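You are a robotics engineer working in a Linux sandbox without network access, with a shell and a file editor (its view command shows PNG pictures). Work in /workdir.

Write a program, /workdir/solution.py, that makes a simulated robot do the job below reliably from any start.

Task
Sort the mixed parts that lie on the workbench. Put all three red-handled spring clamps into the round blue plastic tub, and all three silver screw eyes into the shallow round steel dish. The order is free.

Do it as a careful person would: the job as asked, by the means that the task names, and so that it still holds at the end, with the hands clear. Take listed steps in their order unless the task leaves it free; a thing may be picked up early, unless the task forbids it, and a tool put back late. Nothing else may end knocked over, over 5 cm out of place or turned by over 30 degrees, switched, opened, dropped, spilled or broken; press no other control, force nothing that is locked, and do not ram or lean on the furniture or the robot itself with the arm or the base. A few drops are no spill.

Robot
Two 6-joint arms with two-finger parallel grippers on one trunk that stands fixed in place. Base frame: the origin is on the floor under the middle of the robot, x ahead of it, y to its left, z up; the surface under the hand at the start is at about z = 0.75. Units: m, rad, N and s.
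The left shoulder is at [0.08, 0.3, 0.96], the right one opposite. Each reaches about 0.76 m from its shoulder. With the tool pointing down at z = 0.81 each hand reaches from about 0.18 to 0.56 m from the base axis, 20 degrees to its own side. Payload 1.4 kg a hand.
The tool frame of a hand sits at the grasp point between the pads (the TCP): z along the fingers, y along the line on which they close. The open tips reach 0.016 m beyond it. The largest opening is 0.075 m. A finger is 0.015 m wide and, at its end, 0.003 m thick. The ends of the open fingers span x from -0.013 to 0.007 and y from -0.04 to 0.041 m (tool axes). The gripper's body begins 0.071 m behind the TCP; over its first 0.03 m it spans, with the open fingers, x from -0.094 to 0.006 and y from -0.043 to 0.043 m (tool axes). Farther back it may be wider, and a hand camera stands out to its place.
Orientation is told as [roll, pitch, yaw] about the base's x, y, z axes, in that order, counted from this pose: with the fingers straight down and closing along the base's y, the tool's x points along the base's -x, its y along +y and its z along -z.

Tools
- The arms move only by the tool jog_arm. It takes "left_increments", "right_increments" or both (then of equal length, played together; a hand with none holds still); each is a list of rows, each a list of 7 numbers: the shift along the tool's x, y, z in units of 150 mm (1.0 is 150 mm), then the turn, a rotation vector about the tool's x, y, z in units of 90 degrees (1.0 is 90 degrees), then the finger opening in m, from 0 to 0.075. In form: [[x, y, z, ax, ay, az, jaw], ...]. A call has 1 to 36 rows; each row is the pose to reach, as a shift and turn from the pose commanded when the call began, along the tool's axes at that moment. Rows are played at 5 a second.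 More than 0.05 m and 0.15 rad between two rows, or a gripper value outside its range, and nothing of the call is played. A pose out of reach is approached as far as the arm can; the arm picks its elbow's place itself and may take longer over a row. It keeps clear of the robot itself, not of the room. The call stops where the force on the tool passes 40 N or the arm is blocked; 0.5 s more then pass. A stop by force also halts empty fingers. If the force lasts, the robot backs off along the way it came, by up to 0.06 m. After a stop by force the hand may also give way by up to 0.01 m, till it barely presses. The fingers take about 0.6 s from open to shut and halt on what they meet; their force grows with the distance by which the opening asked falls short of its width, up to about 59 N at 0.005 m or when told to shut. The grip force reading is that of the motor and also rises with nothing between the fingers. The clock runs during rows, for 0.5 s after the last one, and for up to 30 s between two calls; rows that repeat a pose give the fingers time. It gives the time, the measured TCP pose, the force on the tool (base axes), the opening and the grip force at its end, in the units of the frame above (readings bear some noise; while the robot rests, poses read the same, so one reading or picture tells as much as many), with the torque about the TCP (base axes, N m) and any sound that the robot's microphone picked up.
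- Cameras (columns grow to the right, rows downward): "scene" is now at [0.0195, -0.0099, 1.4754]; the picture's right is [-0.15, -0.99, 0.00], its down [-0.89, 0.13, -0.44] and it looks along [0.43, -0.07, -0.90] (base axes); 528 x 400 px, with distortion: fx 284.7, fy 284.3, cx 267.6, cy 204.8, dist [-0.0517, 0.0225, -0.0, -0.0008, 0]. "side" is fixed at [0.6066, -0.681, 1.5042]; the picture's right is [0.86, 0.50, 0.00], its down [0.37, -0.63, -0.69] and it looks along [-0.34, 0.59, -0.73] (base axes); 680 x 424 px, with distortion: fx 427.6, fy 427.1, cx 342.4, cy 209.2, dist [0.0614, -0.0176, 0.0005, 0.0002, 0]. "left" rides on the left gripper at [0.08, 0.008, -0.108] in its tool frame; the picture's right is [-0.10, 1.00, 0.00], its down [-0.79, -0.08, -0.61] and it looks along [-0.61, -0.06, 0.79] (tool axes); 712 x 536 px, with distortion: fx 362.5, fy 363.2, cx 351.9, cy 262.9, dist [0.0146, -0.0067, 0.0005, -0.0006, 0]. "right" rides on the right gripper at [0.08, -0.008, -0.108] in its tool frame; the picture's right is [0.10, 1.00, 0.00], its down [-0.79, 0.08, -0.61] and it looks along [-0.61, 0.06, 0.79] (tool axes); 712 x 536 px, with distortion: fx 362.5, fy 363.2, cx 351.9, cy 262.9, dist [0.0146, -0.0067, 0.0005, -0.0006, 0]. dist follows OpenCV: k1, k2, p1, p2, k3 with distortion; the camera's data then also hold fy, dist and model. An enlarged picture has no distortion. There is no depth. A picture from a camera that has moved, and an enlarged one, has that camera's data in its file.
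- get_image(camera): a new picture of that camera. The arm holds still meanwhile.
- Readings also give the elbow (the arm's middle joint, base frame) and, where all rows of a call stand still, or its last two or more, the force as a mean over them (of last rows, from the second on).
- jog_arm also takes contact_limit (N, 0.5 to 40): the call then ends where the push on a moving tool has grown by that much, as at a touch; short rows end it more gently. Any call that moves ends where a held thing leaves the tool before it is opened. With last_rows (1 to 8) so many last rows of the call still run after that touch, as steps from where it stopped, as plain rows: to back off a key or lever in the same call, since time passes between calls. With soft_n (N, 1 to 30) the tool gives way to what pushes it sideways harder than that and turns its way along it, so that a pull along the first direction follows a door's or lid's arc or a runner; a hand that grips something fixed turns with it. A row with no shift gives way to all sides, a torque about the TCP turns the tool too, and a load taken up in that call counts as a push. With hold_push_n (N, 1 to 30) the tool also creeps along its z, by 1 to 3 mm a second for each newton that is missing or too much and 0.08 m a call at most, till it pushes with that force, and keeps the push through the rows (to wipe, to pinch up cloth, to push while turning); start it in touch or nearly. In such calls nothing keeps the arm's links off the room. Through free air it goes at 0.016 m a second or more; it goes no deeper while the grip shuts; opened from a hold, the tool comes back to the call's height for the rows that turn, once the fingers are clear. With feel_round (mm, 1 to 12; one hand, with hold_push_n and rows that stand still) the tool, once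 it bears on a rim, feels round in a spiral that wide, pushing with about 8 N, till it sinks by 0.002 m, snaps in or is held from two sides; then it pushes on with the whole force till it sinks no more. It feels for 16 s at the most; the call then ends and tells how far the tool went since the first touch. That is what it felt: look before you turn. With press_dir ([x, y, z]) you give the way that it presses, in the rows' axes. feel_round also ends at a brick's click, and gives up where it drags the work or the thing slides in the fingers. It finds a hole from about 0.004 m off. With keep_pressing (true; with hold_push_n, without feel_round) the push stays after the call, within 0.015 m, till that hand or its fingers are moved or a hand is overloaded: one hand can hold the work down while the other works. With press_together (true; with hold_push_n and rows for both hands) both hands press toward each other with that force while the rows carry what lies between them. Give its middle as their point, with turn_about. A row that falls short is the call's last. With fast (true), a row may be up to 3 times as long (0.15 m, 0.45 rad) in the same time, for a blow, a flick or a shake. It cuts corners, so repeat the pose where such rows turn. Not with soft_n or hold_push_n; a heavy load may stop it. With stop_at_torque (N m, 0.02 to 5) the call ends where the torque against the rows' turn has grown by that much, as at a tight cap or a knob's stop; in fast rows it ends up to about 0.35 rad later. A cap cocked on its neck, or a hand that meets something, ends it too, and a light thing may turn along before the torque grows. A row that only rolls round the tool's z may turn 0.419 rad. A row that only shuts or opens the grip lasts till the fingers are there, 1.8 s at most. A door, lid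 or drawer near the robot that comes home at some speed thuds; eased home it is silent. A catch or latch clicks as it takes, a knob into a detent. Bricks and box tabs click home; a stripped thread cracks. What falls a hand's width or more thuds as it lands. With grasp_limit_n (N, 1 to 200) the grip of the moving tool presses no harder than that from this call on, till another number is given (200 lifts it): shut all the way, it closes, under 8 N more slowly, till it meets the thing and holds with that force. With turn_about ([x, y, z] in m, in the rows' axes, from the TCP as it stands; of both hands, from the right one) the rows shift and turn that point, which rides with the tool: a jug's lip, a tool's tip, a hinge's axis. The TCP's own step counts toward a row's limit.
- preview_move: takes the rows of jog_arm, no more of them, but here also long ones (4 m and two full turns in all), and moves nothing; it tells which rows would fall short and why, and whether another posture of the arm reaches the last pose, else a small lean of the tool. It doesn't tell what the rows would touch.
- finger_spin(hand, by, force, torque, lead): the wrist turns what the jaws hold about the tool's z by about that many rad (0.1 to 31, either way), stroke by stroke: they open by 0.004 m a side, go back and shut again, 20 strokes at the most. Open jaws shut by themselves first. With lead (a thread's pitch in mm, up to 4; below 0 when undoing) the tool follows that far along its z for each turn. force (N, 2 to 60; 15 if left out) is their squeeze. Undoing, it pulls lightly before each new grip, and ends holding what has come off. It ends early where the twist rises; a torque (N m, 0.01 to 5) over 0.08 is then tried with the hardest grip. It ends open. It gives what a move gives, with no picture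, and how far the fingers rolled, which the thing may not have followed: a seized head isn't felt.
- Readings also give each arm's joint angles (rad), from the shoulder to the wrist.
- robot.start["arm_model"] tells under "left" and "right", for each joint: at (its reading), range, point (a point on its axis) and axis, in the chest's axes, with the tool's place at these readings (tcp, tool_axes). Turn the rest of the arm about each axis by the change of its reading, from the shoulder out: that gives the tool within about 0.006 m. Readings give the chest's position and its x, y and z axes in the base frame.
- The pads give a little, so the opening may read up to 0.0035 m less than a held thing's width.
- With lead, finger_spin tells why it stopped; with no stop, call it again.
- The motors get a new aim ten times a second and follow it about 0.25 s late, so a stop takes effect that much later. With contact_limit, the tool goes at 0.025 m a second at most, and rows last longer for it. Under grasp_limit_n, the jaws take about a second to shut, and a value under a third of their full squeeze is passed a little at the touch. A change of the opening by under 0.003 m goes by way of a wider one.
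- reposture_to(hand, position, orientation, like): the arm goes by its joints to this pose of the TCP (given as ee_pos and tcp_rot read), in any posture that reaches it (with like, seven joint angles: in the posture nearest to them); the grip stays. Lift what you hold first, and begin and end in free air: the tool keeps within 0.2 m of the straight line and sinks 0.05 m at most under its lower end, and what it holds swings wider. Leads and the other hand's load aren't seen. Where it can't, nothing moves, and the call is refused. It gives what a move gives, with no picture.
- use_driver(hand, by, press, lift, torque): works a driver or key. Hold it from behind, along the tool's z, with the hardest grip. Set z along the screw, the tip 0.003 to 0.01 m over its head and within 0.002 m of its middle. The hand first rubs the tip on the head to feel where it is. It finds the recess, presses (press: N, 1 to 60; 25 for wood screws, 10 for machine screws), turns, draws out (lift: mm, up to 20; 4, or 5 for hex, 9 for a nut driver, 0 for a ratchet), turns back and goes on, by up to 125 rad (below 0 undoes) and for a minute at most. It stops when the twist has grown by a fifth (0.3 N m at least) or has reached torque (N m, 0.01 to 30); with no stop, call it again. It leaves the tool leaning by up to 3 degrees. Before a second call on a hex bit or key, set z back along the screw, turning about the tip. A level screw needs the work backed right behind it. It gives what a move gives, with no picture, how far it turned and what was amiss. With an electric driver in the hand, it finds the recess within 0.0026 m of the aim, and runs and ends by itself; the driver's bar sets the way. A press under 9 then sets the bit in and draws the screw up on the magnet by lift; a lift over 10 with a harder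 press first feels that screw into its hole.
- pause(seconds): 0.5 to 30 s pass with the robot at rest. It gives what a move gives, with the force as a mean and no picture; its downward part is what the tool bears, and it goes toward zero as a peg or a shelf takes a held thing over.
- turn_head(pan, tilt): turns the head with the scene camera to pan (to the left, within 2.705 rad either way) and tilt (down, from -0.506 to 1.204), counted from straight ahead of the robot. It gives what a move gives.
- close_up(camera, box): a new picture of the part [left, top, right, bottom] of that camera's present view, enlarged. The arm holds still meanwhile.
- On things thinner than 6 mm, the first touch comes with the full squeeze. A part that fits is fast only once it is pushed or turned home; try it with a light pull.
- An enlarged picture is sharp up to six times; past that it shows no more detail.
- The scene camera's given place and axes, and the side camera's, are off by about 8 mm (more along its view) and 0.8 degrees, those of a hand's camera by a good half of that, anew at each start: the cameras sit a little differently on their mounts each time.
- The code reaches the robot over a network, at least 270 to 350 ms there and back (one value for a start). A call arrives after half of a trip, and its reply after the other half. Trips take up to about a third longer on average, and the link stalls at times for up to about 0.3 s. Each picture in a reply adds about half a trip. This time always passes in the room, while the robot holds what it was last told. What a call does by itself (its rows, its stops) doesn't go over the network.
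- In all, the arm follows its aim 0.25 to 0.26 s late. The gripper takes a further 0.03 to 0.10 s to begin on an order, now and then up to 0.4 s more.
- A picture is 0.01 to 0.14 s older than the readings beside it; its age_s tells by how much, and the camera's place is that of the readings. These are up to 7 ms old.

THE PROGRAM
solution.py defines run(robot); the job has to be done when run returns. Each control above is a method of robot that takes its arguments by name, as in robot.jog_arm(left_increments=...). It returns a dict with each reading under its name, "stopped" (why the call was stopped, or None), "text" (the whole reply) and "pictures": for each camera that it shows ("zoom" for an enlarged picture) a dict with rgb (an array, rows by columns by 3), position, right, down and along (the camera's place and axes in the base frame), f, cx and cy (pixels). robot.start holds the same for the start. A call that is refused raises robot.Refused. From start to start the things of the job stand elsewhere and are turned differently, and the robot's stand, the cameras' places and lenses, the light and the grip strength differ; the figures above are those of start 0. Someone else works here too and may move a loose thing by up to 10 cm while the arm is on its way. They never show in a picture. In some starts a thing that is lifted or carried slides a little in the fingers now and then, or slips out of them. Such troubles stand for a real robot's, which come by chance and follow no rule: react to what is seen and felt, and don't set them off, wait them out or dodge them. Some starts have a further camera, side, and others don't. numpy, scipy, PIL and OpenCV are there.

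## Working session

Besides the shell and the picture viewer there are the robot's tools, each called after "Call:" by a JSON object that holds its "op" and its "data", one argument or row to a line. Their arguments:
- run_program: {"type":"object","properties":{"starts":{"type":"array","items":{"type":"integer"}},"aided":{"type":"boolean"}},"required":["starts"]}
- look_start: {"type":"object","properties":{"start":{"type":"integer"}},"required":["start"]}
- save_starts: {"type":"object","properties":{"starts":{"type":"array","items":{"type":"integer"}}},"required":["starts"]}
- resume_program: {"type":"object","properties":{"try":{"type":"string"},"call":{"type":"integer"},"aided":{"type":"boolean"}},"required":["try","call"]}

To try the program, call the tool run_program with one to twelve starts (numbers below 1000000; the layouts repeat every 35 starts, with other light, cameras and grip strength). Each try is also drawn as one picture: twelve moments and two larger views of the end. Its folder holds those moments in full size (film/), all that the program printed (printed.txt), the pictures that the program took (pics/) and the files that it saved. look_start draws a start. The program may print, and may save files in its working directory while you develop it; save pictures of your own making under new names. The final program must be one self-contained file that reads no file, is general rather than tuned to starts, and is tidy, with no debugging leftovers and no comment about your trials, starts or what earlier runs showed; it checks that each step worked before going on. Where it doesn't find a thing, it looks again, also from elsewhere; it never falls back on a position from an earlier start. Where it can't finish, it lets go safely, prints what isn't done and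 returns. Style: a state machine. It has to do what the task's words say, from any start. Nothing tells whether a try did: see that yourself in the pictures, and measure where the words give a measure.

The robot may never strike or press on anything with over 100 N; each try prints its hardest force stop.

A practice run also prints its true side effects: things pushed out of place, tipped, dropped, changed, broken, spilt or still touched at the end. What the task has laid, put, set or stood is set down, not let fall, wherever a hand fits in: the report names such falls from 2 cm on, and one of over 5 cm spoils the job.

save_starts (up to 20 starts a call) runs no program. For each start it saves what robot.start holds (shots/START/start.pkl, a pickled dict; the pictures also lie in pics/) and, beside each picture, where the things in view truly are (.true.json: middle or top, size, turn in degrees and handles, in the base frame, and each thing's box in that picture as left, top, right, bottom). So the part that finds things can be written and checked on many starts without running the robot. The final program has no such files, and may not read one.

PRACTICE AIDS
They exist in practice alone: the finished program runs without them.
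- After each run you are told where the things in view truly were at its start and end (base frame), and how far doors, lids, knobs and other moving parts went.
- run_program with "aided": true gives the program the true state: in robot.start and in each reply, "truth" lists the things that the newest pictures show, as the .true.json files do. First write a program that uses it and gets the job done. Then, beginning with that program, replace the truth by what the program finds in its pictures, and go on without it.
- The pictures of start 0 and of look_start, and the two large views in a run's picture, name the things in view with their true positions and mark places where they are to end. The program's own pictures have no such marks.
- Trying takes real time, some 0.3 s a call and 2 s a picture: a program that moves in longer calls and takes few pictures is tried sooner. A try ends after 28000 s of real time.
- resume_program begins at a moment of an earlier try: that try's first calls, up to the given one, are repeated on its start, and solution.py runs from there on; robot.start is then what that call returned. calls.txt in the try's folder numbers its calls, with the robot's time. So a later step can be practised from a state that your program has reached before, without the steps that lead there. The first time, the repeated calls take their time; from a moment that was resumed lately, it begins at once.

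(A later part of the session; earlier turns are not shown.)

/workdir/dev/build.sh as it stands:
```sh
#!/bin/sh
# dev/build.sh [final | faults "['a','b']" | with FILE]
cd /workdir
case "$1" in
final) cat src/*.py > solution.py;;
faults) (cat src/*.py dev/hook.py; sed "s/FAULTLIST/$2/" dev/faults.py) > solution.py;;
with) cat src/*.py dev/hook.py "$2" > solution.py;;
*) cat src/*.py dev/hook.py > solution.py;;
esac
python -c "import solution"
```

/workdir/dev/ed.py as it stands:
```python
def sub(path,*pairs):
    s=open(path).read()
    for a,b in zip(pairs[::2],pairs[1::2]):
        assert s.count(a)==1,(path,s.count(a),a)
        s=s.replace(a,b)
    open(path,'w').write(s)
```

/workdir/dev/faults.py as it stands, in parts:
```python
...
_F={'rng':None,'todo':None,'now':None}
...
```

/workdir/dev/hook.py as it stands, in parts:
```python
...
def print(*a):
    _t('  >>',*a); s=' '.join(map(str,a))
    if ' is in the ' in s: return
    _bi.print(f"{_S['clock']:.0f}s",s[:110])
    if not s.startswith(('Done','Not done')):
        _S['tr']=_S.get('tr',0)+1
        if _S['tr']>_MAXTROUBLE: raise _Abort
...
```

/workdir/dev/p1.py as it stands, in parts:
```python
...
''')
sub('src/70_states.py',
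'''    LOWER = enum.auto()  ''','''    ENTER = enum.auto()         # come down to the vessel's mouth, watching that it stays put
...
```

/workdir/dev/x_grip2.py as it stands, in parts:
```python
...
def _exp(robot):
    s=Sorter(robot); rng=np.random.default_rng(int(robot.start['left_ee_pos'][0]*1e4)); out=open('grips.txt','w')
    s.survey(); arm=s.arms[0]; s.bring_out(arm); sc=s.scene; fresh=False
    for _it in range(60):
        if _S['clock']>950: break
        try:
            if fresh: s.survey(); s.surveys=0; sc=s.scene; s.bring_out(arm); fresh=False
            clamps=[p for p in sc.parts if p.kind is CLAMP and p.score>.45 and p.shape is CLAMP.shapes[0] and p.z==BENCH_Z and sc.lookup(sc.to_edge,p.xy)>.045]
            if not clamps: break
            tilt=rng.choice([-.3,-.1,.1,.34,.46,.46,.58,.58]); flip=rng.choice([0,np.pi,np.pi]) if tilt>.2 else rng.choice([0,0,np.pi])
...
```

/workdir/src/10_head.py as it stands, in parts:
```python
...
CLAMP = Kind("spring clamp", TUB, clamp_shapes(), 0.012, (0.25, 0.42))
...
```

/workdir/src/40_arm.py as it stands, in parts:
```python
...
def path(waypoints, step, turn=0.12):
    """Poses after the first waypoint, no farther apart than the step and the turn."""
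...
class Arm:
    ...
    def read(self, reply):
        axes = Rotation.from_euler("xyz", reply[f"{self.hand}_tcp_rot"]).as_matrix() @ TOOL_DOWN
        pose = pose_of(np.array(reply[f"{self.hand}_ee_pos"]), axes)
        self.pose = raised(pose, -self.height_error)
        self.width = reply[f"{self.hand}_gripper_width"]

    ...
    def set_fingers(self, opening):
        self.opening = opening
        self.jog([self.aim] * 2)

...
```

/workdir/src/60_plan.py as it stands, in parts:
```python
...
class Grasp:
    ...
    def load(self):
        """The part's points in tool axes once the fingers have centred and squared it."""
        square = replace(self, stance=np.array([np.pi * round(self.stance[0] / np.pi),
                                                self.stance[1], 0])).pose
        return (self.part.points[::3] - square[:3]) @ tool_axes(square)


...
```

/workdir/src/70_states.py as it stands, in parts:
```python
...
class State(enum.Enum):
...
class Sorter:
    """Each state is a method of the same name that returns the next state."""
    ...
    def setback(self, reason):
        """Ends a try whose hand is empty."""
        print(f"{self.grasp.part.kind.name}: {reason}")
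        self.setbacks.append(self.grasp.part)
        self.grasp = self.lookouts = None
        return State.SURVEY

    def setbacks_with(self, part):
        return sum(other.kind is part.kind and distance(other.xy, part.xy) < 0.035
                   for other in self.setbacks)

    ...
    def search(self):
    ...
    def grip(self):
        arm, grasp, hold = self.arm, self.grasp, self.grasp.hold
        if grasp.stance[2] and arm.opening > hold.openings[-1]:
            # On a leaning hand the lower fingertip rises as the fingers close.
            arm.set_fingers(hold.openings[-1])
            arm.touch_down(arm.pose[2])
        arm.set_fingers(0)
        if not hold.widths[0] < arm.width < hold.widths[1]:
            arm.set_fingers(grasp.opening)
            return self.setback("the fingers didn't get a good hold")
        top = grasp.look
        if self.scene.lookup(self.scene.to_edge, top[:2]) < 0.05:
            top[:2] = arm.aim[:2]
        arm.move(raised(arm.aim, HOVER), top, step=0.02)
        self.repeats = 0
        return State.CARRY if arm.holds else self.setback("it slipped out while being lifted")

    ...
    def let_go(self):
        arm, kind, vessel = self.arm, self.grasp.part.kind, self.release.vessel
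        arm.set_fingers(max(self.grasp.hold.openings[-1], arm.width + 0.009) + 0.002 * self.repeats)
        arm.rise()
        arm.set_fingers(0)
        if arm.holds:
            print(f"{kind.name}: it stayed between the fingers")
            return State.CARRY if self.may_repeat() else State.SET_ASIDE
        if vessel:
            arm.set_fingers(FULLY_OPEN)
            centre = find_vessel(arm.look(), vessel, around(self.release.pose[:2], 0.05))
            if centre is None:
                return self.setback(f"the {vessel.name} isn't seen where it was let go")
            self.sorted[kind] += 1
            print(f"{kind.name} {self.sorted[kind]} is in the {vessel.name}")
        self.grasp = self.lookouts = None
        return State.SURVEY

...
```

```bash
cd /workdir; dev/build.sh with dev/x_grip2.py
```

```text
(no output)
```

Call:
{"op": "run_program", "data": {
  "starts": [25,23,28,31],
  "aided": true
}}

```text
start 25: the program ran to its end; ended at 395 s after 199 calls; force stops 0; side effects: none; picture: runs/020_start25/film.png
truly, at the start (base frame, m): spring clamp middle [0.326, -0.033, 0.756], turned 90.0 degrees; nut tub middle [0.421, -0.16, 0.792], turned 72.0 degrees; spring clamp middle [0.352, -0.338, 0.756], turned 150.0 degrees; spring clamp middle [0.398, -0.388, 0.756], turned 19.0 degrees; screw eye middle [0.368, 0.25, 0.753], turned -91.0 degrees; steel parts dish middle [0.446, 0.057, 0.771], turned 170.0 degrees; screw eye middle [0.273, -0.026, 0.753], turned 91.0 degrees; screw eye middle [0.296, 0.118, 0.753], turned -97.0 degrees; clamp lever middle [0.36, -0.324, 0.756], turned to -0.0 degrees (shut 0.0, open 27.0); clamp lever middle [0.342, -0.032, 0.756], turned to -0.0 degrees (shut 0.0, open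 27.0); clamp lever middle [0.403, -0.403, 0.756], turned to -0.0 degrees (shut 0.0, open 27.0); clamp tray middle [0.562, 0.36, 0.766], turned -90.0 degrees; eye tray middle [0.562, 0.515, 0.766], turned -90.0 degrees
truly, at the end (base frame, m): spring clamp middle [0.35, -0.066, 0.756], turned 150.0 degrees; nut tub middle [0.421, -0.16, 0.792], turned 72.0 degrees; spring clamp middle [0.368, -0.355, 0.768], turned 64.0 degrees; spring clamp middle [0.647, -0.366, 0.756], turned -86.0 degrees; screw eye middle [0.368, 0.25, 0.753], turned -91.0 degrees; steel parts dish middle [0.446, 0.057, 0.771], turned 170.0 degrees; screw eye middle [0.273, -0.026, 0.753], turned 91.0 degrees; screw eye middle [0.296, 0.118, 0.753], turned -97.0 degrees; clamp lever middle [0.357, -0.052, 0.756], turned to -0.0 degrees (shut 0.0, open 27.0); clamp lever middle [0.367, -0.358, 0.752], turned to -0.0 degrees (shut 0.0, open 27.0); foam pad middle [0.735, -0.042, 0.77]; clamp lever middle [0.632, -0.368, 0.756], turned to -0.0 degrees (shut 0.0, open 27.0)
truly, parts that move: clamp lever turns from 0 (shut) to 27 (open) degrees: -0 at the start, -0 to -0 on the way, -0 at the end; clamp lever turns from 0 (shut) to 27 (open) degrees: -0 at the start, -0 to -0 on the way, -0 at the end; clamp lever turns from 0 (shut) to 27 (open) degrees: -0 at the start, -0 to -0 on the way, -0 at the end; capture button slides from 0 (shut) to 2 (open) mm: -0 at the start, -0 to -0 on the way, -0 at the end; clamp lever turns from 0 (shut) to 27 (open) degrees: 27 at the start, 27 to 27 on the way, 27 at the end; clamp lever turns from 0 (shut) to 27 (open) degrees: -0 at the start, -0 to -0 on the way, -0 at the end; clamp lever turns from 0 (shut) to 27 (open) degrees: 27 at the start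, 27 to 27 on the way, 27 at the end; clamp lever turns from 0 (shut) to 27 (open) degrees: -0 at the start, -0 to -0 on the way, -0 at the end
stopped the hand fell short of its goal
stopped the hand fell short of its goal
stopped the hand fell short of its goal
clock 395 real 763 calls 199

start 23: the program ran to its end; ended at 372 s after 192 calls; force stops 0; side effects: none; picture: runs/020_start23/film.png
truly, at the start (base frame, m): spring clamp middle [0.379, -0.26, 0.756], turned 94.0 degrees; nut tub middle [0.494, -0.293, 0.792], turned -89.0 degrees; spring clamp middle [0.521, -0.485, 0.756], turned 99.0 degrees; spring clamp middle [0.355, -0.366, 0.756], turned -65.0 degrees; screw eye middle [0.445, 0.218, 0.753], turned -34.0 degrees; steel parts dish middle [0.479, -0.028, 0.771], turned 19.0 degrees; screw eye middle [0.33, -0.038, 0.753], turned 98.0 degrees; screw eye middle [0.359, 0.125, 0.753], turned -100.0 degrees; clamp lever middle [0.341, -0.373, 0.756], turned to -0.0 degrees (shut 0.0, open 27.0); clamp lever middle [0.394, -0.258, 0.756], turned to -0.0 degrees (shut 0.0, open 27.0); clamp lever middle [0.536, -0.482, 0.756], turned to -0.0 degrees (shut 0.0, open 27.0); clamp tray middle [0.612, 0.31, 0.766], turned -90.0 degrees; eye tray middle [0.612, 0.465, 0.766], turned -90.0 degrees
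truly, at the end (base frame, m): spring clamp middle [0.396, -0.287, 0.756], turned 110.0 degrees; nut tub middle [0.495, -0.293, 0.792], turned -89.0 degrees; spring clamp middle [0.521, -0.485, 0.756], turned 99.0 degrees; spring clamp middle [0.43, -0.353, 0.756], turned -159.0 degrees; screw eye middle [0.445, 0.218, 0.753], turned -34.0 degrees; steel parts dish middle [0.479, -0.028, 0.771], turned 19.0 degrees; screw eye middle [0.33, -0.038, 0.753], turned 98.0 degrees; screw eye middle [0.359, 0.125, 0.753], turned -100.0 degrees; clamp lever middle [0.411, -0.281, 0.756], turned to -0.0 degrees (shut 0.0, open 27.0); clamp lever middle [0.424, -0.338, 0.756], turned to -0.0 degrees (shut 0.0, open 27.0); clamp lever middle [0.536, -0.482, 0.756], turned to -0.0 degrees (shut 0.0, open 27.0)
truly, parts that move: clamp lever turns from 0 (shut) to 27 (open) degrees: -0 at the start, -0 to -0 on the way, -0 at the end; clamp lever turns from 0 (shut) to 27 (open) degrees: -0 at the start, -0 to -0 on the way, -0 at the end; clamp lever turns from 0 (shut) to 27 (open) degrees: -0 at the start, -0 to -0 on the way, -0 at the end; clamp lever turns from 0 (shut) to 27 (open) degrees: -0 at the start, -0 to -0 on the way, -0 at the end; capture button slides from 0 (shut) to 2 (open) mm: -0 at the start, -0 to -0 on the way, -0 at the end; clamp lever turns from 0 (shut) to 27 (open) degrees: -0 at the start, -0 to -0 on the way, -0 at the end; clamp lever turns from 0 (shut) to 27 (open) degrees: 27 at the start, 27 to 27 on the way, 27 at the end; clamp lever turns from 0 (shut) to 27 (open) degrees: -0 at the start, -0 to -0 on the way, -0 at the end
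clock 372 real 715 calls 192

start 28: the program ran to its end; ended at 937 s after 507 calls; force stops 0; side effects: clamp is still touched; clamp lever is still touched; picture: runs/020_start28/film.png
truly, at the start (base frame, m): spring clamp middle [0.308, -0.211, 0.756], turned -11.0 degrees; nut tub middle [0.455, -0.198, 0.792], turned -82.0 degrees; spring clamp middle [0.474, -0.39, 0.756], turned 12.0 degrees; spring clamp middle [0.278, -0.367, 0.756], turned -2.0 degrees; screw eye middle [0.372, 0.168, 0.753], turned -119.0 degrees; steel parts dish middle [0.409, -0.037, 0.771], turned 91.0 degrees; screw eye middle [0.277, -0.114, 0.753], turned 91.0 degrees; screw eye middle [0.264, 0.251, 0.753], turned -72.0 degrees; clamp lever middle [0.306, -0.226, 0.756], turned to -0.0 degrees (shut 0.0, open 27.0); clamp lever middle [0.278, -0.383, 0.756], turned to -0.0 degrees (shut 0.0, open 27.0); clamp tray middle [0.562, 0.31, 0.766], turned -90.0 degrees; clamp lever middle [0.479, -0.405, 0.756], turned to -0.0 degrees (shut 0.0, open 27.0); eye tray middle [0.562, 0.465, 0.766], turned -90.0 degrees
truly, at the end (base frame, m): spring clamp middle [0.319, -0.157, 0.756], turned -96.0 degrees; nut tub middle [0.464, -0.192, 0.792], turned -81.0 degrees; spring clamp middle [0.473, -0.339, 0.756], turned -63.0 degrees; spring clamp middle [0.247, -0.368, 0.756], turned -11.0 degrees; screw eye middle [0.372, 0.168, 0.753], turned -119.0 degrees; steel parts dish middle [0.409, -0.037, 0.771], turned 91.0 degrees; screw eye middle [0.271, -0.108, 0.753], turned 95.0 degrees; screw eye middle [0.264, 0.251, 0.753], turned -72.0 degrees; clamp lever middle [0.303, -0.156, 0.756], turned to -0.0 degrees (shut 0.0, open 27.0); clamp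 lever middle [0.244, -0.384, 0.756], turned to -0.0 degrees (shut 0.0, open 27.0); clamp lever middle [0.459, -0.347, 0.756], turned to -0.0 degrees (shut 0.0, open 27.0); foam pad middle [0.735, -0.092, 0.77]
truly, parts that move: clamp lever turns from 0 (shut) to 27 (open) degrees: -0 at the start, -0 to -0 on the way, -0 at the end; clamp lever turns from 0 (shut) to 27 (open) degrees: -0 at the start, -0 to -0 on the way, -0 at the end; clamp lever turns from 0 (shut) to 27 (open) degrees: -0 at the start, -0 to -0 on the way, -0 at the end; clamp lever turns from 0 (shut) to 27 (open) degrees: -0 at the start, -0 to -0 on the way, -0 at the end; clamp lever turns from 0 (shut) to 27 (open) degrees: -0 at the start, -0 to -0 on the way, -0 at the end; clamp lever turns from 0 (shut) to 27 (open) degrees: -0 at the start, -0 to -0 on the way, -0 at the end; clamp lever turns from 0 (shut) to 27 (open) degrees: 27 at the start, 27 to 27 on the way, 27 at the end; clamp lever turns from 0 (shut) to 27 (open) degrees: -0 at the start, -0 to -0 on the way, -0 at the end
stopped the hand fell short of its goal
aborted by the harness
clock 936 real 2000 calls 507

start 31: the program ran to its end; ended at 798 s after 445 calls; force stops 0; side effects: none; picture: runs/020_start31/film.png
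truly, at the start (base frame, m): spring clamp middle [0.364, -0.235, 0.756], turned 167.0 degrees; nut tub middle [0.51, -0.18, 0.792], turned 19.0 degrees; spring clamp middle [0.558, -0.363, 0.756], turned -61.0 degrees; spring clamp middle [0.462, -0.306, 0.756], turned 48.0 degrees; screw eye middle [0.479, 0.219, 0.753], turned -76.0 degrees; steel parts dish middle [0.499, -0.001, 0.771], turned -83.0 degrees; screw eye middle [0.355, -0.029, 0.753], turned -111.0 degrees; screw eye middle [0.398, 0.24, 0.753], turned -112.0 degrees; clamp lever middle [0.367, -0.22, 0.756], turned to -0.0 degrees (shut 0.0, open 27.0); clamp lever middle [0.475, -0.316, 0.756], turned to -0.0 degrees (shut 0.0, open 27.0); clamp lever middle [0.544, -0.372, 0.756], turned to -0.0 degrees (shut 0.0, open 27.0)
truly, at the end (base frame, m): spring clamp middle [0.426, -0.213, 0.756], turned -135.0 degrees; nut tub middle [0.511, -0.179, 0.792], turned 19.0 degrees; spring clamp middle [0.556, -0.375, 0.756], turned -63.0 degrees; spring clamp middle [0.557, -0.318, 0.756], turned -163.0 degrees; screw eye middle [0.479, 0.219, 0.753], turned -76.0 degrees; steel parts dish middle [0.499, -0.001, 0.771], turned -83.0 degrees; screw eye middle [0.355, -0.029, 0.753], turned -111.0 degrees; screw eye middle [0.398, 0.24, 0.753], turned -112.0 degrees; clamp lever middle [0.414, -0.203, 0.756], turned to -0.0 degrees (shut 0.0, open 27.0); clamp lever middle [0.551, -0.303, 0.756], turned to -0.0 degrees (shut 0.0, open 27.0); clamp lever middle [0.542, -0.383, 0.756], turned to -0.0 degrees (shut 0.0, open 27.0); foam pad middle [0.785, -0.092, 0.77]
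truly, parts that move: clamp lever turns from 0 (shut) to 27 (open) degrees: -0 at the start, -0 to -0 on the way, -0 at the end; clamp lever turns from 0 (shut) to 27 (open) degrees: -0 at the start, -0 to -0 on the way, -0 at the end; clamp lever turns from 0 (shut) to 27 (open) degrees: -0 at the start, -0 to -0 on the way, -0 at the end; clamp lever turns from 0 (shut) to 27 (open) degrees: -0 at the start, -0 to -0 on the way, -0 at the end; clamp lever turns from 0 (shut) to 27 (open) degrees: 27 at the start, 27 to 27 on the way, 27 at the end; clamp lever turns from 0 (shut) to 27 (open) degrees: -0 at the start, -0 to -0 on the way, -0 at the end; capture button slides from 0 (shut) to 2 (open) mm: -0 at the start, -0 to -0 on the way, -0 at the end; clamp lever turns from 0 (shut) to 27 (open) degrees: 27 at the start, 27 to 27 on the way, 27 at the end
clock 798 real 1851 calls 445
```

```bash
cd /workdir; dev/build.sh final; for s in 25 23 28 31; do sed "s/\$/ s$s/" runs/020_start$s/grips.txt; done | sort -k1,1 -k2,2g | sed 's/ rel / r/;s/ w / w/;s/ d / d/;s/tw /tw/' | paste - - -; grep -h ">>" runs/020_start*/trace.txt | sort | uniq -c
```

```text
A -0.30 tw-0.49 r2 w17.0 d1 #455 s28	A -0.10 tw0.01 r-1 w17.3 d2 #200 s31	A -0.10 tw0.25 r-3 w17.2 d-1 #494 s28
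A 0.10 tw-0.23 r-5 w17.4 d-2 #290 s31	A 0.10 tw-0.47 r-5 w17.2 d2 #21 s23	A 0.10 tw-0.49 r-4 w17.3 d-4 #381 s28
A 0.10 tw-0.50 r-5 w11.0 d-6 #153 s25	A 0.10 tw0.00 r-5 w17.3 d1 #328 s31	A 0.10 tw0.01 r-8 w17.7 d2 #341 s31
A 0.10 tw0.43 r-4 w17.1 d-3 #226 s31	A 0.10 tw0.46 r-4 w16.9 d-3 #213 s31	A 0.34 tw-0.00 r-7 w17.3 d1 #260 s31
A 0.34 tw-0.00 r-8 w17.3 d1 #243 s31	A 0.34 tw-0.00 r-9 w17.4 d-0 #375 s31	A 0.34 tw-0.24 r-10 w17.3 d-2 #132 s25
A 0.34 tw-0.51 r-8 w17.2 d-7 #140 s31	A 0.34 tw0.37 r-3 w17.0 d-3 #277 s31	A 0.46 tw-0.00 r-13 w17.7 d1 #77 s23
A 0.46 tw-0.24 r-6 w18.6 d-11 #107 s25	A 0.46 tw-0.25 r-13 w17.9 d1 #51 s23	A 0.46 tw-0.25 r-5 w15.6 d-14 #468 s28
A 0.46 tw-0.25 r-9 w17.2 d-5 #157 s31	A 0.46 tw-0.26 r-12 w17.8 d2 #137 s23	A 0.46 tw-0.52 r-9 w17.1 d-5 #358 s31
A 0.46 tw0.01 r-11 w17.6 d2 #25 s31	A 0.46 tw0.25 r-8 w17.1 d-4 #392 s31	A 0.46 tw0.51 r-8 w17.0 d-7 #409 s31
A 0.58 tw-0.00 r-14 w17.4 d-0 #124 s23	A 0.58 tw-0.02 r-10 w17.2 d0 #63 s31	A 0.58 tw-0.25 r-14 w17.7 d0 #64 s25
A 0.58 tw-0.48 r-13 w17.2 d0 #98 s23	A 0.58 tw-0.49 r-10 w10.3 d-26 #171 s23	A 0.58 tw-0.49 r-15 w17.4 d-1 #64 s23
A 0.58 tw0.00 r-10 w17.1 d-4 #38 s25	A 0.58 tw0.24 r-9 w17.0 d-5 #311 s31	A 0.58 tw0.26 r-11 w17.3 d-2 #443 s31
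A 0.58 tw0.51 r-11 w16.9 d-8 #80 s31	A 0.58 tw0.52 r-11 w17.1 d-6 #426 s31	A 0.58 tw0.52 r-12 w17.1 d-5 #187 s31
B -0.30 tw0.25 r-10 w17.4 d1 #190 s23	B -0.30 tw0.49 r-8 w0.1 d0 #90 s25	B -0.30 tw0.49 r-8 w17.5 d-13 #175 s25
B -0.10 tw-0.49 r-7 w8.8 d-29 #47 s28	B -0.10 tw-0.50 r-5 w17.0 d-7 #424 s28	B -0.10 tw0.00 r-11 w17.6 d-0 #197 s25
B -0.10 tw0.00 r-5 w17.0 d1 #51 s25	B -0.10 tw0.00 r-8 w17.3 d0 #150 s23	B -0.10 tw0.22 r-6 w17.1 d0 #34 s28
B -0.10 tw0.25 r-7 w17.4 d-1 #481 s28	B -0.10 tw0.49 r-5 w17.7 d-6 #77 s25	B -0.10 tw0.50 r-8 w17.0 d-7 #111 s23
B 0.10 tw-0.01 r-3 w18.7 d-6 #21 s28	B 0.10 tw-0.01 r-4 w17.5 d3 #411 s28	B 0.10 tw0.47 r-6 w17.0 d-4 #21 s25
B 0.34 tw-0.00 r-1 w17.1 d2 #300 s28	B 0.34 tw-0.00 r-1 w17.1 d3 #249 s28	B 0.34 tw-0.01 r-2 w17.3 d3 #266 s28
B 0.34 tw-0.25 r-1 w17.5 d2 #70 s28	B 0.34 tw-0.26 r-2 w18.6 d-4 #351 s28	B 0.34 tw-0.51 r-1 w17.5 d-1 #441 s28
B 0.34 tw0.00 r-2 w17.4 d2 #334 s28	B 0.34 tw0.00 r-3 w17.3 d4 #283 s28	B 0.34 tw0.50 r-1 w17.0 d-3 #123 s31
B 0.46 tw-0.00 r3 w17.2 d2 #93 s31	B 0.46 tw-0.24 r-0 w17.1 d1 #215 s28	B 0.46 tw-0.25 r-1 w16.8 d-1 #232 s28
B 0.46 tw-0.26 r0 w16.9 d1 #368 s28	B 0.46 tw-0.26 r0 w17.2 d0 #104 s28	B 0.46 tw-0.50 r-1 w17.1 d3 #181 s28
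B 0.46 tw-0.50 r-3 w17.1 d0 #87 s28	B 0.46 tw0.00 r1 w16.9 d2 #121 s28	B 0.46 tw0.44 r3 w17.3 d-5 #398 s28
B 0.46 tw0.51 r-3 w17.1 d-2 #138 s28	B 0.46 tw0.52 r2 w16.9 d-0 #170 s31	B 0.58 tw-0.25 r1 w17.2 d2 #110 s31
B 0.58 tw0.00 r6 w16.9 d0 #34 s23	B 0.58 tw0.24 r-0 w16.9 d0 #317 s28	B 0.58 tw0.25 r1 w17.0 d1 #198 s28
B 0.58 tw0.25 r1 w17.2 d2 #46 s31	B 0.58 tw0.52 r1 w17.6 d2 #164 s28	
```

```bash
cd /workdir; for s in 25 23 28 31; do cat runs/020_start$s/grips.txt; done | awk '{t=$4<0?-$4:$4; k=t>.3?"big":"small"; n[k]++; if($8<14.8)b[k]++} END{for(k in n)print k,n[k],b[k]+0}'; python3 - <<'E'
import pickle,numpy as np,re
for s in (25,28):
    L=pickle.load(open(f'runs/020_start{s}/log.pkl','rb')); prev=None
    for e in L:
        if e[0]=='call' and e[5].get('truth'):
            c=[np.round(np.array(t['centre'])*1000).astype(int).tolist() for t in e[5]['truth'] if t['name']=='spring clamp']
            if prev is None: prev=c
            new=[x for x in c if min(np.linalg.norm(np.subtract(x,y)) for y in prev)>24]
            if new: print(s,e[1],e[2],new)
            prev=prev+c
E
grep -v "find_vessel\|get_image\|preview" runs/020_start25/trace.txt | sed -n '/^  76 /,/^  95 /p' | cut -c1-130
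```

```text
small 49 0
big 31 4
25 92 descend [[409, -393, 872]]
25 93 descend [[647, -366, 756]]
28 46 descend [[247, -369, 757]]
28 506 descend [[318, -157, 756]]
  76 144.1 jog r n2 [343 -37 754]/2.11 -0.10 -0.00 F [-1 1 7] w17.7   
  78 147.5 jog r n5 [342 -37 755]/2.11 -0.10 -0.00 F [-0 0 -0] w49.7   
  79 149.9 jog r n8 [340 -45 875]/2.11 -0.11 0.02 F [-1 -1 -3] w49.7   
  80 153.4 jog r n13 [418 -372 878]/0.86 -0.29 -0.00 F [-2 0 1] w49.7   
     find_parts clamp[398 -404]y0.84 s0.84 clamp[371 -351]y2.40 s0.79 0.8s
== descend t=153 right pose [420 -372 873]/0.86 -0.29 -0.00 aim [419 -376 875]/0.86 -0.30 0.00 herr 4.3
  82 156.5 jog r n5 [401 -375 872]/1.33 -0.30 0.01 F [8 1 -0] w49.7   
  84 160.1 jog r n11 [395 -410 784]/1.33 -0.29 -0.01 F [-0 0 2] w49.7   
     track_part clamp[400 -401]y0.84 s0.81 0.0s
  86 161.7 jog r n1 [392 -412 782]/1.34 -0.30 0.00 F [-2 1 2] w49.7   
  87 165.9 jog r n17 [394 -413 763]/1.34 -0.31 -0.00 F [-3 2 7] w49.7 {'hold_push_n': 4}  
     track_part clamp[399 -404]y0.85 s0.71 0.0s
  89 168.1 jog r n2 [393 -416 762]/1.34 -0.33 -0.00 F [-2 1 5] w0.1   
  91 175.0 jog r n2 [393 -418 765]/1.34 -0.34 0.00 F [2 -0 1] w12.6   
  92 177.4 jog r n8 [389 -417 886]/1.34 -0.33 0.03 F [3 2 -1] w20.2   
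  93 183.4 jog r n25 [330 -308 885]/-0.75 0.46 0.00 F [5 -0 1] w50.3   
     find_parts clamp[363 -343]y2.39 s0.80 0.3s
== descend t=183 right pose [329 -308 872]/-0.75 0.46 0.01 aim [329 -309 875]/-0.75 0.46 0.00 herr 13.3
  95 185.6 jog r n3 [333 -297 884]/-1.00 0.46 0.00 F [-0 -2 0] w50.3   
```

```bash
cd /workdir; python3 - <<'E'
import re
for s in (25,28):
    T=[l for l in open(f'runs/020_start{s}/trace.txt').read().split('\n') if not re.search('find_vessel|get_image|preview',l)]
    for i,l in enumerate(T):
        if l.startswith('== survey') and i>3: print(s); print('\n'.join(x[:210] for x in T[i-3:i+1]))
E
```

```text
25
  112 220.8 jog r n11 [359 -338 877]/2.14 -0.30 0.00 F [2 -1 0] w49.9   
  114 223.6 jog r n11 [371 -352 828]/2.15 -0.31 -0.01 F [-0 1 2] w49.9   {'right hand out of reach, approached as far as the arm can': 'row 7 (row 7: joint 6 at its end (1 is at the shoulder); short by 0.008 m 
  115 225.2 jog r n4 [365 -354 870]/2.15 -0.30 0.01 F [1 2 -4] w49.9   
== survey t=225 right pose [365 -354 871]/2.15 -0.30 0.01 aim [371 -352 880]/2.15 -0.31 -0.01 herr -0.2
25
     find_parts clampU[362 -357]y1.14 s1.02 0.5s
== descend t=305 right pose [366 -358 877]/-1.73 0.10 0.00 aim [371 -360 875]/-1.72 0.10 0.00 herr -2.7
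  158 307.7 jog r n7 [371 -357 872]/-2.30 0.11 -0.00 F [6 -3 0] w50.2   {'right hand out of reach, approached as far as the arm can': 'row 6 (row 6: joint 6 at its end (1 is at the shoulder); short by 0.002 m a
== survey t=308 right pose [371 -357 874]/-2.30 0.11 -0.00 aim [371 -357 874]/-2.30 0.11 -0.00 herr -2.7
25
     find_parts clamp[357 -50]y2.63 s0.85 0.3s
== descend t=350 right pose [341 -33 870]/2.59 -0.11 0.01 aim [341 -35 875]/2.59 -0.10 0.00 herr 6.3
  180 352.4 jog r n5 [349 -45 876]/2.92 -0.10 0.02 F [1 3 -1] w50.3   {'right hand out of reach, approached as far as the arm can': 'row 4 (row 4: joint 6 at its end (1 is at the shoulder); short by 0.005 m and
== survey t=352 right pose [349 -45 870]/2.92 -0.10 0.02 aim [349 -45 870]/2.92 -0.10 0.02 herr 6.3
28
  46 79.2 jog r n2 [269 -385 750]/-0.36 -0.09 -0.02 F [-1 -1 6] w8.8   
  48 82.4 jog r n5 [274 -368 752]/-0.37 -0.10 0.06 F [2 3 8] w49.7   
  49 84.9 jog r n8 [265 -377 880]/-0.37 -0.12 0.01 F [-1 1 -2] w50.1   
== survey t=85 right pose [265 -377 879]/-0.37 -0.12 0.01 aim [267 -380 880]/-0.36 -0.11 -0.00 herr 1.1
28
     find_parts clamp[471 -402]y-0.51 s0.83 0.3s
== descend t=259 right pose [469 -393 873]/1.64 -0.09 0.00 aim [468 -393 875]/1.64 -0.10 0.00 herr -0.8
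  143 261.6 jog r n5 [462 -392 869]/1.92 -0.10 0.01 F [1 1 0] w50.3   {'right hand out of reach, approached as far as the arm can': 'row 4 (row 4: joint 6 at its end (1 is at the shoulder); short by 0.001 m and
== survey t=262 right pose [462 -392 870]/1.92 -0.10 0.01 aim [462 -392 870]/1.92 -0.10 0.01 herr -0.8
```

```bash
cd /workdir; python3 - <<'E'
import sys; sys.path.insert(0,'dev')
from ed import sub
sub('src/70_states.py',
'''            arm.set_fingers(grasp.opening)
            return self.setback("the fingers didn't get a good hold")
''','''            if arm.holds:
                arm.set_fingers(grasp.opening)
            return self.setback("the fingers didn't get a good hold")
''')
E
cat > dev/x_holds.py <<'E'

# ==== experiment: force the rarer holds ====
_ph=plan_hold; _F={}
def plan_hold(scene,arm,part,hold,biases,near):
    s=_F['s']; k=[h is hold for h in part.shape.holds].index(True); n=(s.sorted[part.kind]+_F['o'])%3
    want=([1],[2,3],[1])[n] if part.kind is CLAMP else ([2],[3,4],[1])[n]
    if len(part.shape.holds)>1 and k not in want and not s.setbacks_with(part) and not _F.get('free'): return None
    return _ph(scene,arm,part,hold,biases,near)
_ch=Sorter.choose
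def _choose(self):
    _F['s']=self; _F['o']=int(self.robot.start['left_ee_pos'][0]*1e4)%3; _F['free']=False
    r=_ch(self)
    if r is State.SEARCH: _F['free']=True; r=_ch(self)
    return r
Sorter.choose=_choose
E
dev/build.sh with dev/x_holds.py
```

```text
(no output)
```

Call:
{"op": "run_program", "data": {
  "starts": [57,61,62,65],
  "aided": true
}}

```text
start 57: the program ran to its end; ended at 413 s after 210 calls; force stops 0; side effects: none; picture: runs/021_start57/film.png
truly, at the start (base frame, m): spring clamp middle [0.362, -0.171, 0.756], turned -9.0 degrees; nut tub middle [0.473, -0.149, 0.792], turned -77.0 degrees; spring clamp middle [0.556, -0.35, 0.756], turned 135.0 degrees; spring clamp middle [0.481, -0.273, 0.756], turned -27.0 degrees; screw eye middle [0.447, 0.394, 0.753], turned 140.0 degrees; steel parts dish middle [0.376, 0.04, 0.771], turned 156.0 degrees; screw eye middle [0.331, 0.2, 0.753], turned -94.0 degrees; screw eye middle [0.463, 0.29, 0.753], turned -61.0 degrees; clamp lever middle [0.36, -0.187, 0.756], turned to -0.0 degrees (shut 0.0, open 27.0); clamp lever middle [0.475, -0.288, 0.756], turned to -0.0 degrees (shut 0.0, open 27.0)
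truly, at the end (base frame, m): spring clamp middle [0.346, 0.014, 0.778], turned 20.0 degrees; nut tub middle [0.468, -0.151, 0.792], turned -77.0 degrees; spring clamp middle [0.556, -0.35, 0.756], turned 135.0 degrees; spring clamp middle [0.455, -0.149, 0.76], turned 25.0 degrees; screw eye middle [0.403, 0.046, 0.776], turned 141.0 degrees; steel parts dish middle [0.376, 0.04, 0.771], turned 156.0 degrees; screw eye middle [0.397, 0.034, 0.767], turned -130.0 degrees; screw eye middle [0.361, 0.026, 0.767], turned -128.0 degrees; clamp lever middle [0.353, 0.001, 0.784], turned to -0.0 degrees (shut 0.0, open 27.0); clamp lever middle [0.463, -0.163, 0.76], turned to -0.0 degrees (shut 0.0, open 27.0); clamp lever middle [0.567, -0.338, 0.756], turned to -0.0 degrees (shut 0.0, open 27.0); foam pad middle [0.785, 0.008, 0.77]
truly, parts that move: clamp lever turns from 0 (shut) to 27 (open) degrees: -0 at the start, -0 to -0 on the way, -0 at the end; clamp lever turns from 0 (shut) to 27 (open) degrees: -0 at the start, -0 to -0 on the way, -0 at the end; clamp lever turns from 0 (shut) to 27 (open) degrees: -0 at the start, -0 to -0 on the way, -0 at the end; capture button slides from 0 (shut) to 2 (open) mm: -0 at the start, -0 to -0 on the way, -0 at the end; clamp lever turns from 0 (shut) to 27 (open) degrees: -0 at the start, -0 to -0 on the way, -0 at the end; clamp lever turns from 0 (shut) to 27 (open) degrees: -0 at the start, -0 to -0 on the way, -0 at the end; clamp lever turns from 0 (shut) to 27 (open) degrees: -0 at the start, -0 to -0 on the way, -0 at the end; clamp lever turns from 0 (shut) to 27 (open) degrees: -0 at the start, -0 to -0 on the way, -0 at the end
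43s Trouble in GRIP: the hand fell short of its goal
44s Trouble in RECOVER: the hand fell short of its goal
257s screw eye: it stayed between the fingers
388s Trouble in LOWER: stopped in row 8 (right hand): the held thing left the tool
390s spring clamp: the try was broken off
412s spring clamp: it isn't where it was a moment ago
aborted by the harness
clock 412 real 844 calls 210

start 61: the program ran to its end; ended at 467 s after 251 calls; force stops 0; side effects: none; picture: runs/021_start61/film.png
truly, at the start (base frame, m): spring clamp middle [0.349, -0.171, 0.756], turned 32.0 degrees; nut tub middle [0.483, -0.137, 0.792], turned -169.0 degrees; spring clamp middle [0.472, -0.252, 0.756], turned 15.0 degrees; spring clamp middle [0.367, -0.273, 0.756], turned 155.0 degrees; screw eye middle [0.53, 0.202, 0.753], turned 107.0 degrees; steel parts dish middle [0.456, 0.036, 0.771], turned -89.0 degrees; screw eye middle [0.327, -0.017, 0.753], turned -86.0 degrees; screw eye middle [0.369, 0.232, 0.753], turned 105.0 degrees; clamp lever middle [0.358, -0.184, 0.756], turned to -0.0 degrees (shut 0.0, open 27.0); clamp lever middle [0.373, -0.258, 0.756], turned to -0.0 degrees (shut 0.0, open 27.0); clamp lever middle [0.477, -0.267, 0.756], turned to -0.0 degrees (shut 0.0, open 27.0)
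truly, at the end (base frame, m): spring clamp middle [0.484, -0.129, 0.783], turned 21.0 degrees; nut tub middle [0.478, -0.139, 0.792], turned -169.0 degrees; spring clamp middle [0.464, -0.135, 0.772], turned 20.0 degrees; spring clamp middle [0.47, -0.157, 0.76], turned -172.0 degrees; screw eye middle [0.454, 0.008, 0.767], turned 144.0 degrees; steel parts dish middle [0.456, 0.036, 0.771], turned -89.0 degrees; screw eye middle [0.461, 0.033, 0.767], turned -31.0 degrees; screw eye middle [0.466, 0.064, 0.767], turned 150.0 degrees
truly, parts that move: clamp lever turns from 0 (shut) to 27 (open) degrees: -0 at the start, -0 to -0 on the way, -0 at the end; clamp lever turns from 0 (shut) to 27 (open) degrees: -0 at the start, -0 to -0 on the way, -0 at the end; clamp lever turns from 0 (shut) to 27 (open) degrees: -0 at the start, -0 to -0 on the way, -0 at the end; clamp lever turns from 0 (shut) to 27 (open) degrees: -0 at the start, -0 to -0 on the way, -0 at the end; capture button slides from 0 (shut) to 2 (open) mm: -0 at the start, -0 to -0 on the way, -0 at the end; clamp lever turns from 0 (shut) to 27 (open) degrees: -0 at the start, -0 to -0 on the way, -0 at the end; clamp lever turns from 0 (shut) to 27 (open) degrees: -0 at the start, -0 to -0 on the way, -0 at the end; clamp lever turns from 0 (shut) to 27 (open) degrees: -0 at the start, -0 to -0 on the way, -0 at the end
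37s screw eye: it isn't where it was a moment ago
397s spring clamp: the fingers didn't get a good hold
465s Done: the spring clamps are in the tub
465s Done: the screw eyes are in the dish
clock 465 real 924 calls 251

start 62: the program ran to its end; ended at 391 s after 209 calls; force stops 0; side effects: none; picture: runs/021_start62/film.png
truly, at the start (base frame, m): spring clamp middle [0.349, -0.158, 0.756], turned 126.0 degrees; nut tub middle [0.478, -0.109, 0.792], turned -105.0 degrees; spring clamp middle [0.482, -0.386, 0.756], turned 128.0 degrees; spring clamp middle [0.326, -0.248, 0.756], turned -149.0 degrees; screw eye middle [0.483, 0.372, 0.753], turned -83.0 degrees; steel parts dish middle [0.505, 0.122, 0.771], turned -88.0 degrees; screw eye middle [0.324, 0.051, 0.753], turned -125.0 degrees; screw eye middle [0.375, 0.313, 0.753], turned -144.0 degrees; clamp lever middle [0.362, -0.148, 0.756], turned to -0.0 degrees (shut 0.0, open 27.0); clamp lever middle [0.317, -0.235, 0.756], turned to -0.0 degrees (shut 0.0, open 27.0)
truly, at the end (base frame, m): spring clamp middle [0.488, -0.121, 0.756], turned -169.0 degrees; nut tub middle [0.477, -0.106, 0.792], turned -109.0 degrees; spring clamp middle [0.455, -0.097, 0.772], turned -133.0 degrees; spring clamp middle [0.488, -0.108, 0.76], turned -156.0 degrees; screw eye middle [0.498, 0.103, 0.767], turned -110.0 degrees; steel parts dish middle [0.505, 0.122, 0.771], turned -88.0 degrees; screw eye middle [0.495, 0.098, 0.774], turned 160.0 degrees; screw eye middle [0.515, 0.116, 0.773], turned 161.0 degrees
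truly, parts that move: clamp lever turns from 0 (shut) to 27 (open) degrees: -0 at the start, -0 to -0 on the way, -0 at the end; clamp lever turns from 0 (shut) to 27 (open) degrees: -0 at the start, -0 to -0 on the way, -0 at the end; clamp lever turns from 0 (shut) to 27 (open) degrees: -0 at the start, -0 to -0 on the way, -0 at the end; capture button slides from 0 (shut) to 2 (open) mm: -0 at the start, -0 to -0 on the way, -0 at the end; clamp lever turns from 0 (shut) to 27 (open) degrees: -0 at the start, -0 to -0 on the way, -0 at the end; clamp lever turns from 0 (shut) to 27 (open) degrees: -0 at the start, -0 to -0 on the way, -0 at the end; clamp lever turns from 0 (shut) to 27 (open) degrees: -0 at the start, -0 to -0 on the way, -0 at the end; clamp lever turns from 0 (shut) to 27 (open) degrees: -0 at the start, -0 to -0 on the way, -0 at the end
390s Done: the spring clamps are in the tub
390s Done: the screw eyes are in the dish
clock 390 real 814 calls 209

start 65: the program ran to its end; ended at 449 s after 240 calls; force stops 0; side effects: none; picture: runs/021_start65/film.png
truly, at the start (base frame, m): spring clamp middle [0.366, -0.058, 0.756], turned -10.0 degrees; nut tub middle [0.384, -0.228, 0.792], turned -90.0 degrees; spring clamp middle [0.406, -0.369, 0.756], turned -37.0 degrees; spring clamp middle [0.282, -0.256, 0.756], turned 155.0 degrees; screw eye middle [0.356, 0.206, 0.753], turned 177.0 degrees; steel parts dish middle [0.335, 0.079, 0.771], turned 85.0 degrees; screw eye middle [0.271, -0.064, 0.753], turned -178.0 degrees; screw eye middle [0.334, 0.315, 0.753], turned -84.0 degrees; clamp lever middle [0.288, -0.241, 0.756], turned to -0.0 degrees (shut 0.0, open 27.0); clamp lever middle [0.364,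 -0.073, 0.756], turned to -0.0 degrees (shut 0.0, open 27.0); clamp lever middle [0.397, -0.382, 0.756], turned to -0.0 degrees (shut 0.0, open 27.0); clamp tray middle [0.562, 0.36, 0.766], turned -90.0 degrees; eye tray middle [0.562, 0.515, 0.766], turned -90.0 degrees
truly, at the end (base frame, m): spring clamp middle [0.366, -0.22, 0.766], turned 16.0 degrees; nut tub middle [0.38, -0.229, 0.792], turned -91.0 degrees; spring clamp middle [0.387, -0.212, 0.76], turned -9.0 degrees; spring clamp middle [0.367, -0.219, 0.78], turned -164.0 degrees; screw eye middle [0.335, 0.097, 0.773], turned 52.0 degrees; steel parts dish middle [0.335, 0.079, 0.771], turned 85.0 degrees; screw eye middle [0.329, 0.084, 0.767], turned 157.0 degrees; screw eye middle [0.312, 0.07, 0.769], turned -37.0 degrees; clamp lever middle [0.37, -0.233, 0.775], turned to -0.0 degrees (shut 0.0, open 27.0)
truly, parts that move: clamp lever turns from 0 (shut) to 27 (open) degrees: -0 at the start, -0 to -0 on the way, -0 at the end; clamp lever turns from 0 (shut) to 27 (open) degrees: -0 at the start, -0 to -0 on the way, -0 at the end; clamp lever turns from 0 (shut) to 27 (open) degrees: -0 at the start, -0 to -0 on the way, -0 at the end; capture button slides from 0 (shut) to 2 (open) mm: -0 at the start, -0 to -0 on the way, -0 at the end; clamp lever turns from 0 (shut) to 27 (open) degrees: -0 at the start, -0 to -0 on the way, -0 at the end; clamp lever turns from 0 (shut) to 27 (open) degrees: -0 at the start, -0 to -0 on the way, -0 at the end; clamp lever turns from 0 (shut) to 27 (open) degrees: -0 at the start, -0 to -0 on the way, -0 at the end; clamp lever turns from 0 (shut) to 27 (open) degrees: -0 at the start, -0 to -0 on the way, -0 at the end
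348s spring clamp: the fingers didn't get a good hold
382s Trouble in GRIP: stopped in row 2 (right hand): the held thing left the tool
384s spring clamp: the try was broken off
447s Done: the spring clamps are in the tub
447s Done: the screw eyes are in the dish
clock 447 real 928 calls 240
```

```bash
cd /workdir; dev/build.sh final; python3 dev/inhand.py 021; cat > dev/ctruth.py <<'E'
import pickle,numpy as np,sys
L=pickle.load(open(f'runs/{sys.argv[1]}/log.pkl','rb')); prev=None
for e in L:
    if e[0]=='call' and e[5].get('truth') and e[2] in('enter','let_go') and e[1]>=int(sys.argv[2]):
        T=e[5]['truth']; tub=[t for t in T if t['name']=='nut tub']
        if not tub: continue
        c=[(np.round((np.array(t['centre'])-np.array(tub[0]['centre'])*[1,1,0])*1000).astype(int).tolist(),t['yaw'],t['tilt']) for t in T if t['name']=='spring clamp']
        c=[x for x in c if np.hypot(*x[0][:2])<70]
        if c!=prev and c: print(e[1],e[2],np.round(np.array(tub[0]['centre'])*1000).astype(int).tolist(),c)
        prev=c
E
python3 dev/ctruth.py 021_start62 0; F='find_vessel\|get_image\|preview\|plan_'; grep -v "$F" runs/021_start62/trace.txt | grep -A6 "== lower" | grep -A6 "right pose \[4[0-9][0-9] -1[0-9][0-9] 8[23]\|right pose \[4[0-9][0-9] -9[0-9] 8[23]" | cut -c1-100; echo; grep -v "$F" runs/021_start57/trace.txt | sed -n '/== grip t=3[67]/,/== recover/p' | cut -c1-130
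```

```text
126 enter [478, -109, 792] [([7, 0, 883], -155.0, 6)]
128 enter [478, -109, 792] [([10, 1, 848], -154.0, 7)]
129 enter [478, -109, 792] [([9, 1, 848], -154.0, 7)]
132 let_go [477, -106, 792] [([12, -2, 760], -156.0, 0)]
133 let_go [477, -106, 792] [([11, -2, 760], -156.0, 0)]
163 enter [477, -106, 792] [([5, -2, 879], -139.0, 3), ([11, -2, 760], -156.0, 0)]
165 enter [477, -106, 792] [([7, -2, 837], -139.0, 3), ([11, -2, 760], -156.0, 0)]
169 let_go [475, -106, 792] [([-14, -3, 774], -155.0, 35), ([12, -2, 760], -156.0, 0)]
170 let_go [475, -106, 792] [([-21, 8, 772], -132.0, 90), ([12, -3, 760], -156.0, 0)]
194 enter [475, -106, 792] [([7, -4, 873], -154.0, 4), ([-21, 8, 772], -132.0, 90), ([12, -3, 760], -156.0, 0)]
196 enter [475, -106, 792] [([12, -4, 842], -154.0, 6), ([-21, 8, 772], -132.0, 90), ([12, -3, 760], -156.0, 0)]
200 let_go [477, -106, 792] [([11, -15, 756], -169.0, 90), ([-22, 9, 772], -133.0, 90), ([11, -2, 760], -156.0, 0)]
== lower t=373 right pose [463 -111 835]/0.44 0.35 -0.00 aim [461 -111 830]/0.44 0.34 0.00 herr 1.4
  198 376.3 jog r n8 [469 -108 797]/0.44 0.34 0.00 F [0 0 2] w11.3   
  199 377.8 jog r n3 [470 -107 785]/0.44 0.34 0.00 F [0 0 2] w11.0   
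== let_go t=378 right pose [470 -107 784]/0.44 0.34 0.00 aim [468 -108 777]/0.44 0.33 0.00 herr 1.4
  200 379.2 jog r n2 [470 -108 784]/0.44 0.34 0.00 F [1 0 1] w19.8   
  201 381.3 jog r n6 [466 -109 872]/0.44 0.31 0.00 F [-1 -1 -4] w19.8   
  202 382.7 jog r n2 [466 -109 873]/0.44 0.31 -0.00 F [1 1 -2] w0.1   

== grip t=368 right pose [393 -184 755]/-0.20 0.60 0.16 aim [390 -186 745]/-0.20 0.59 0.16 herr -7.5
  188 369.7 jog r n2 [392 -187 747]/-0.20 0.60 0.15 F [-4 -1 5] w16.1   
  189 372.1 jog r n8 [392 -186 747]/-0.20 0.60 0.15 F [-5 -1 9] w16.1 {'hold_push_n': 4}  
  190 373.6 jog r n2 [395 -185 747]/-0.20 0.61 0.16 F [-1 -0 5] w9.0   
  191 376.1 jog r n8 [388 -188 865]/-0.20 0.57 0.14 F [-1 2 -4] w8.9   
== carry t=376 right pose [388 -188 872]/-0.20 0.57 0.14 aim [390 -186 875]/-0.20 0.58 0.15 herr -7.5
  192 378.7 jog r n8 [465 -160 873]/0.33 0.35 -0.00 F [-2 1 -1] w8.9   
== set_aside t=379 right pose [464 -160 880]/0.33 0.35 -0.00 aim [466 -157 875]/0.34 0.34 0.00 herr -7.5
  194 382.9 jog r n7 [370 -2 867]/0.77 0.57 0.00 F [3 2 -3] w8.7   
  195 385.4 jog r n8 [372 1 800]/0.77 0.59 0.00 F [0 -1 3] w8.7   
== lower t=385 right pose [372 1 808]/0.77 0.59 0.00 aim [370 -0 800]/0.77 0.58 0.00 herr -7.5
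  196 387.7 jog r n8 [370 -4 768]/0.76 0.58 -0.00 F [-4 -3 0] w0.2  stopped in row 8 (right hand): the held thing left the tool; t
  >> Trouble in LOWER: stopped in row 8 (right hand): the held thing left the tool
== recover t=388 right pose [370 -4 776]/0.76 0.58 -0.00 aim [370 -4 776]/0.76 0.58 -0.00 herr -7.5Traceback (most recent call last):
  File "/workdir/dev/inhand.py", line 20, in <module>
    g=[d[5:],hold,'A' if A else 'B',p[4],tw,p[5],rel[0],part[3],w[-1] if T[k].startswith('== carry') else -w[-2],None]; rows.append(g)
                                                                                                           ~^^^^
IndexError: list index out of range
```

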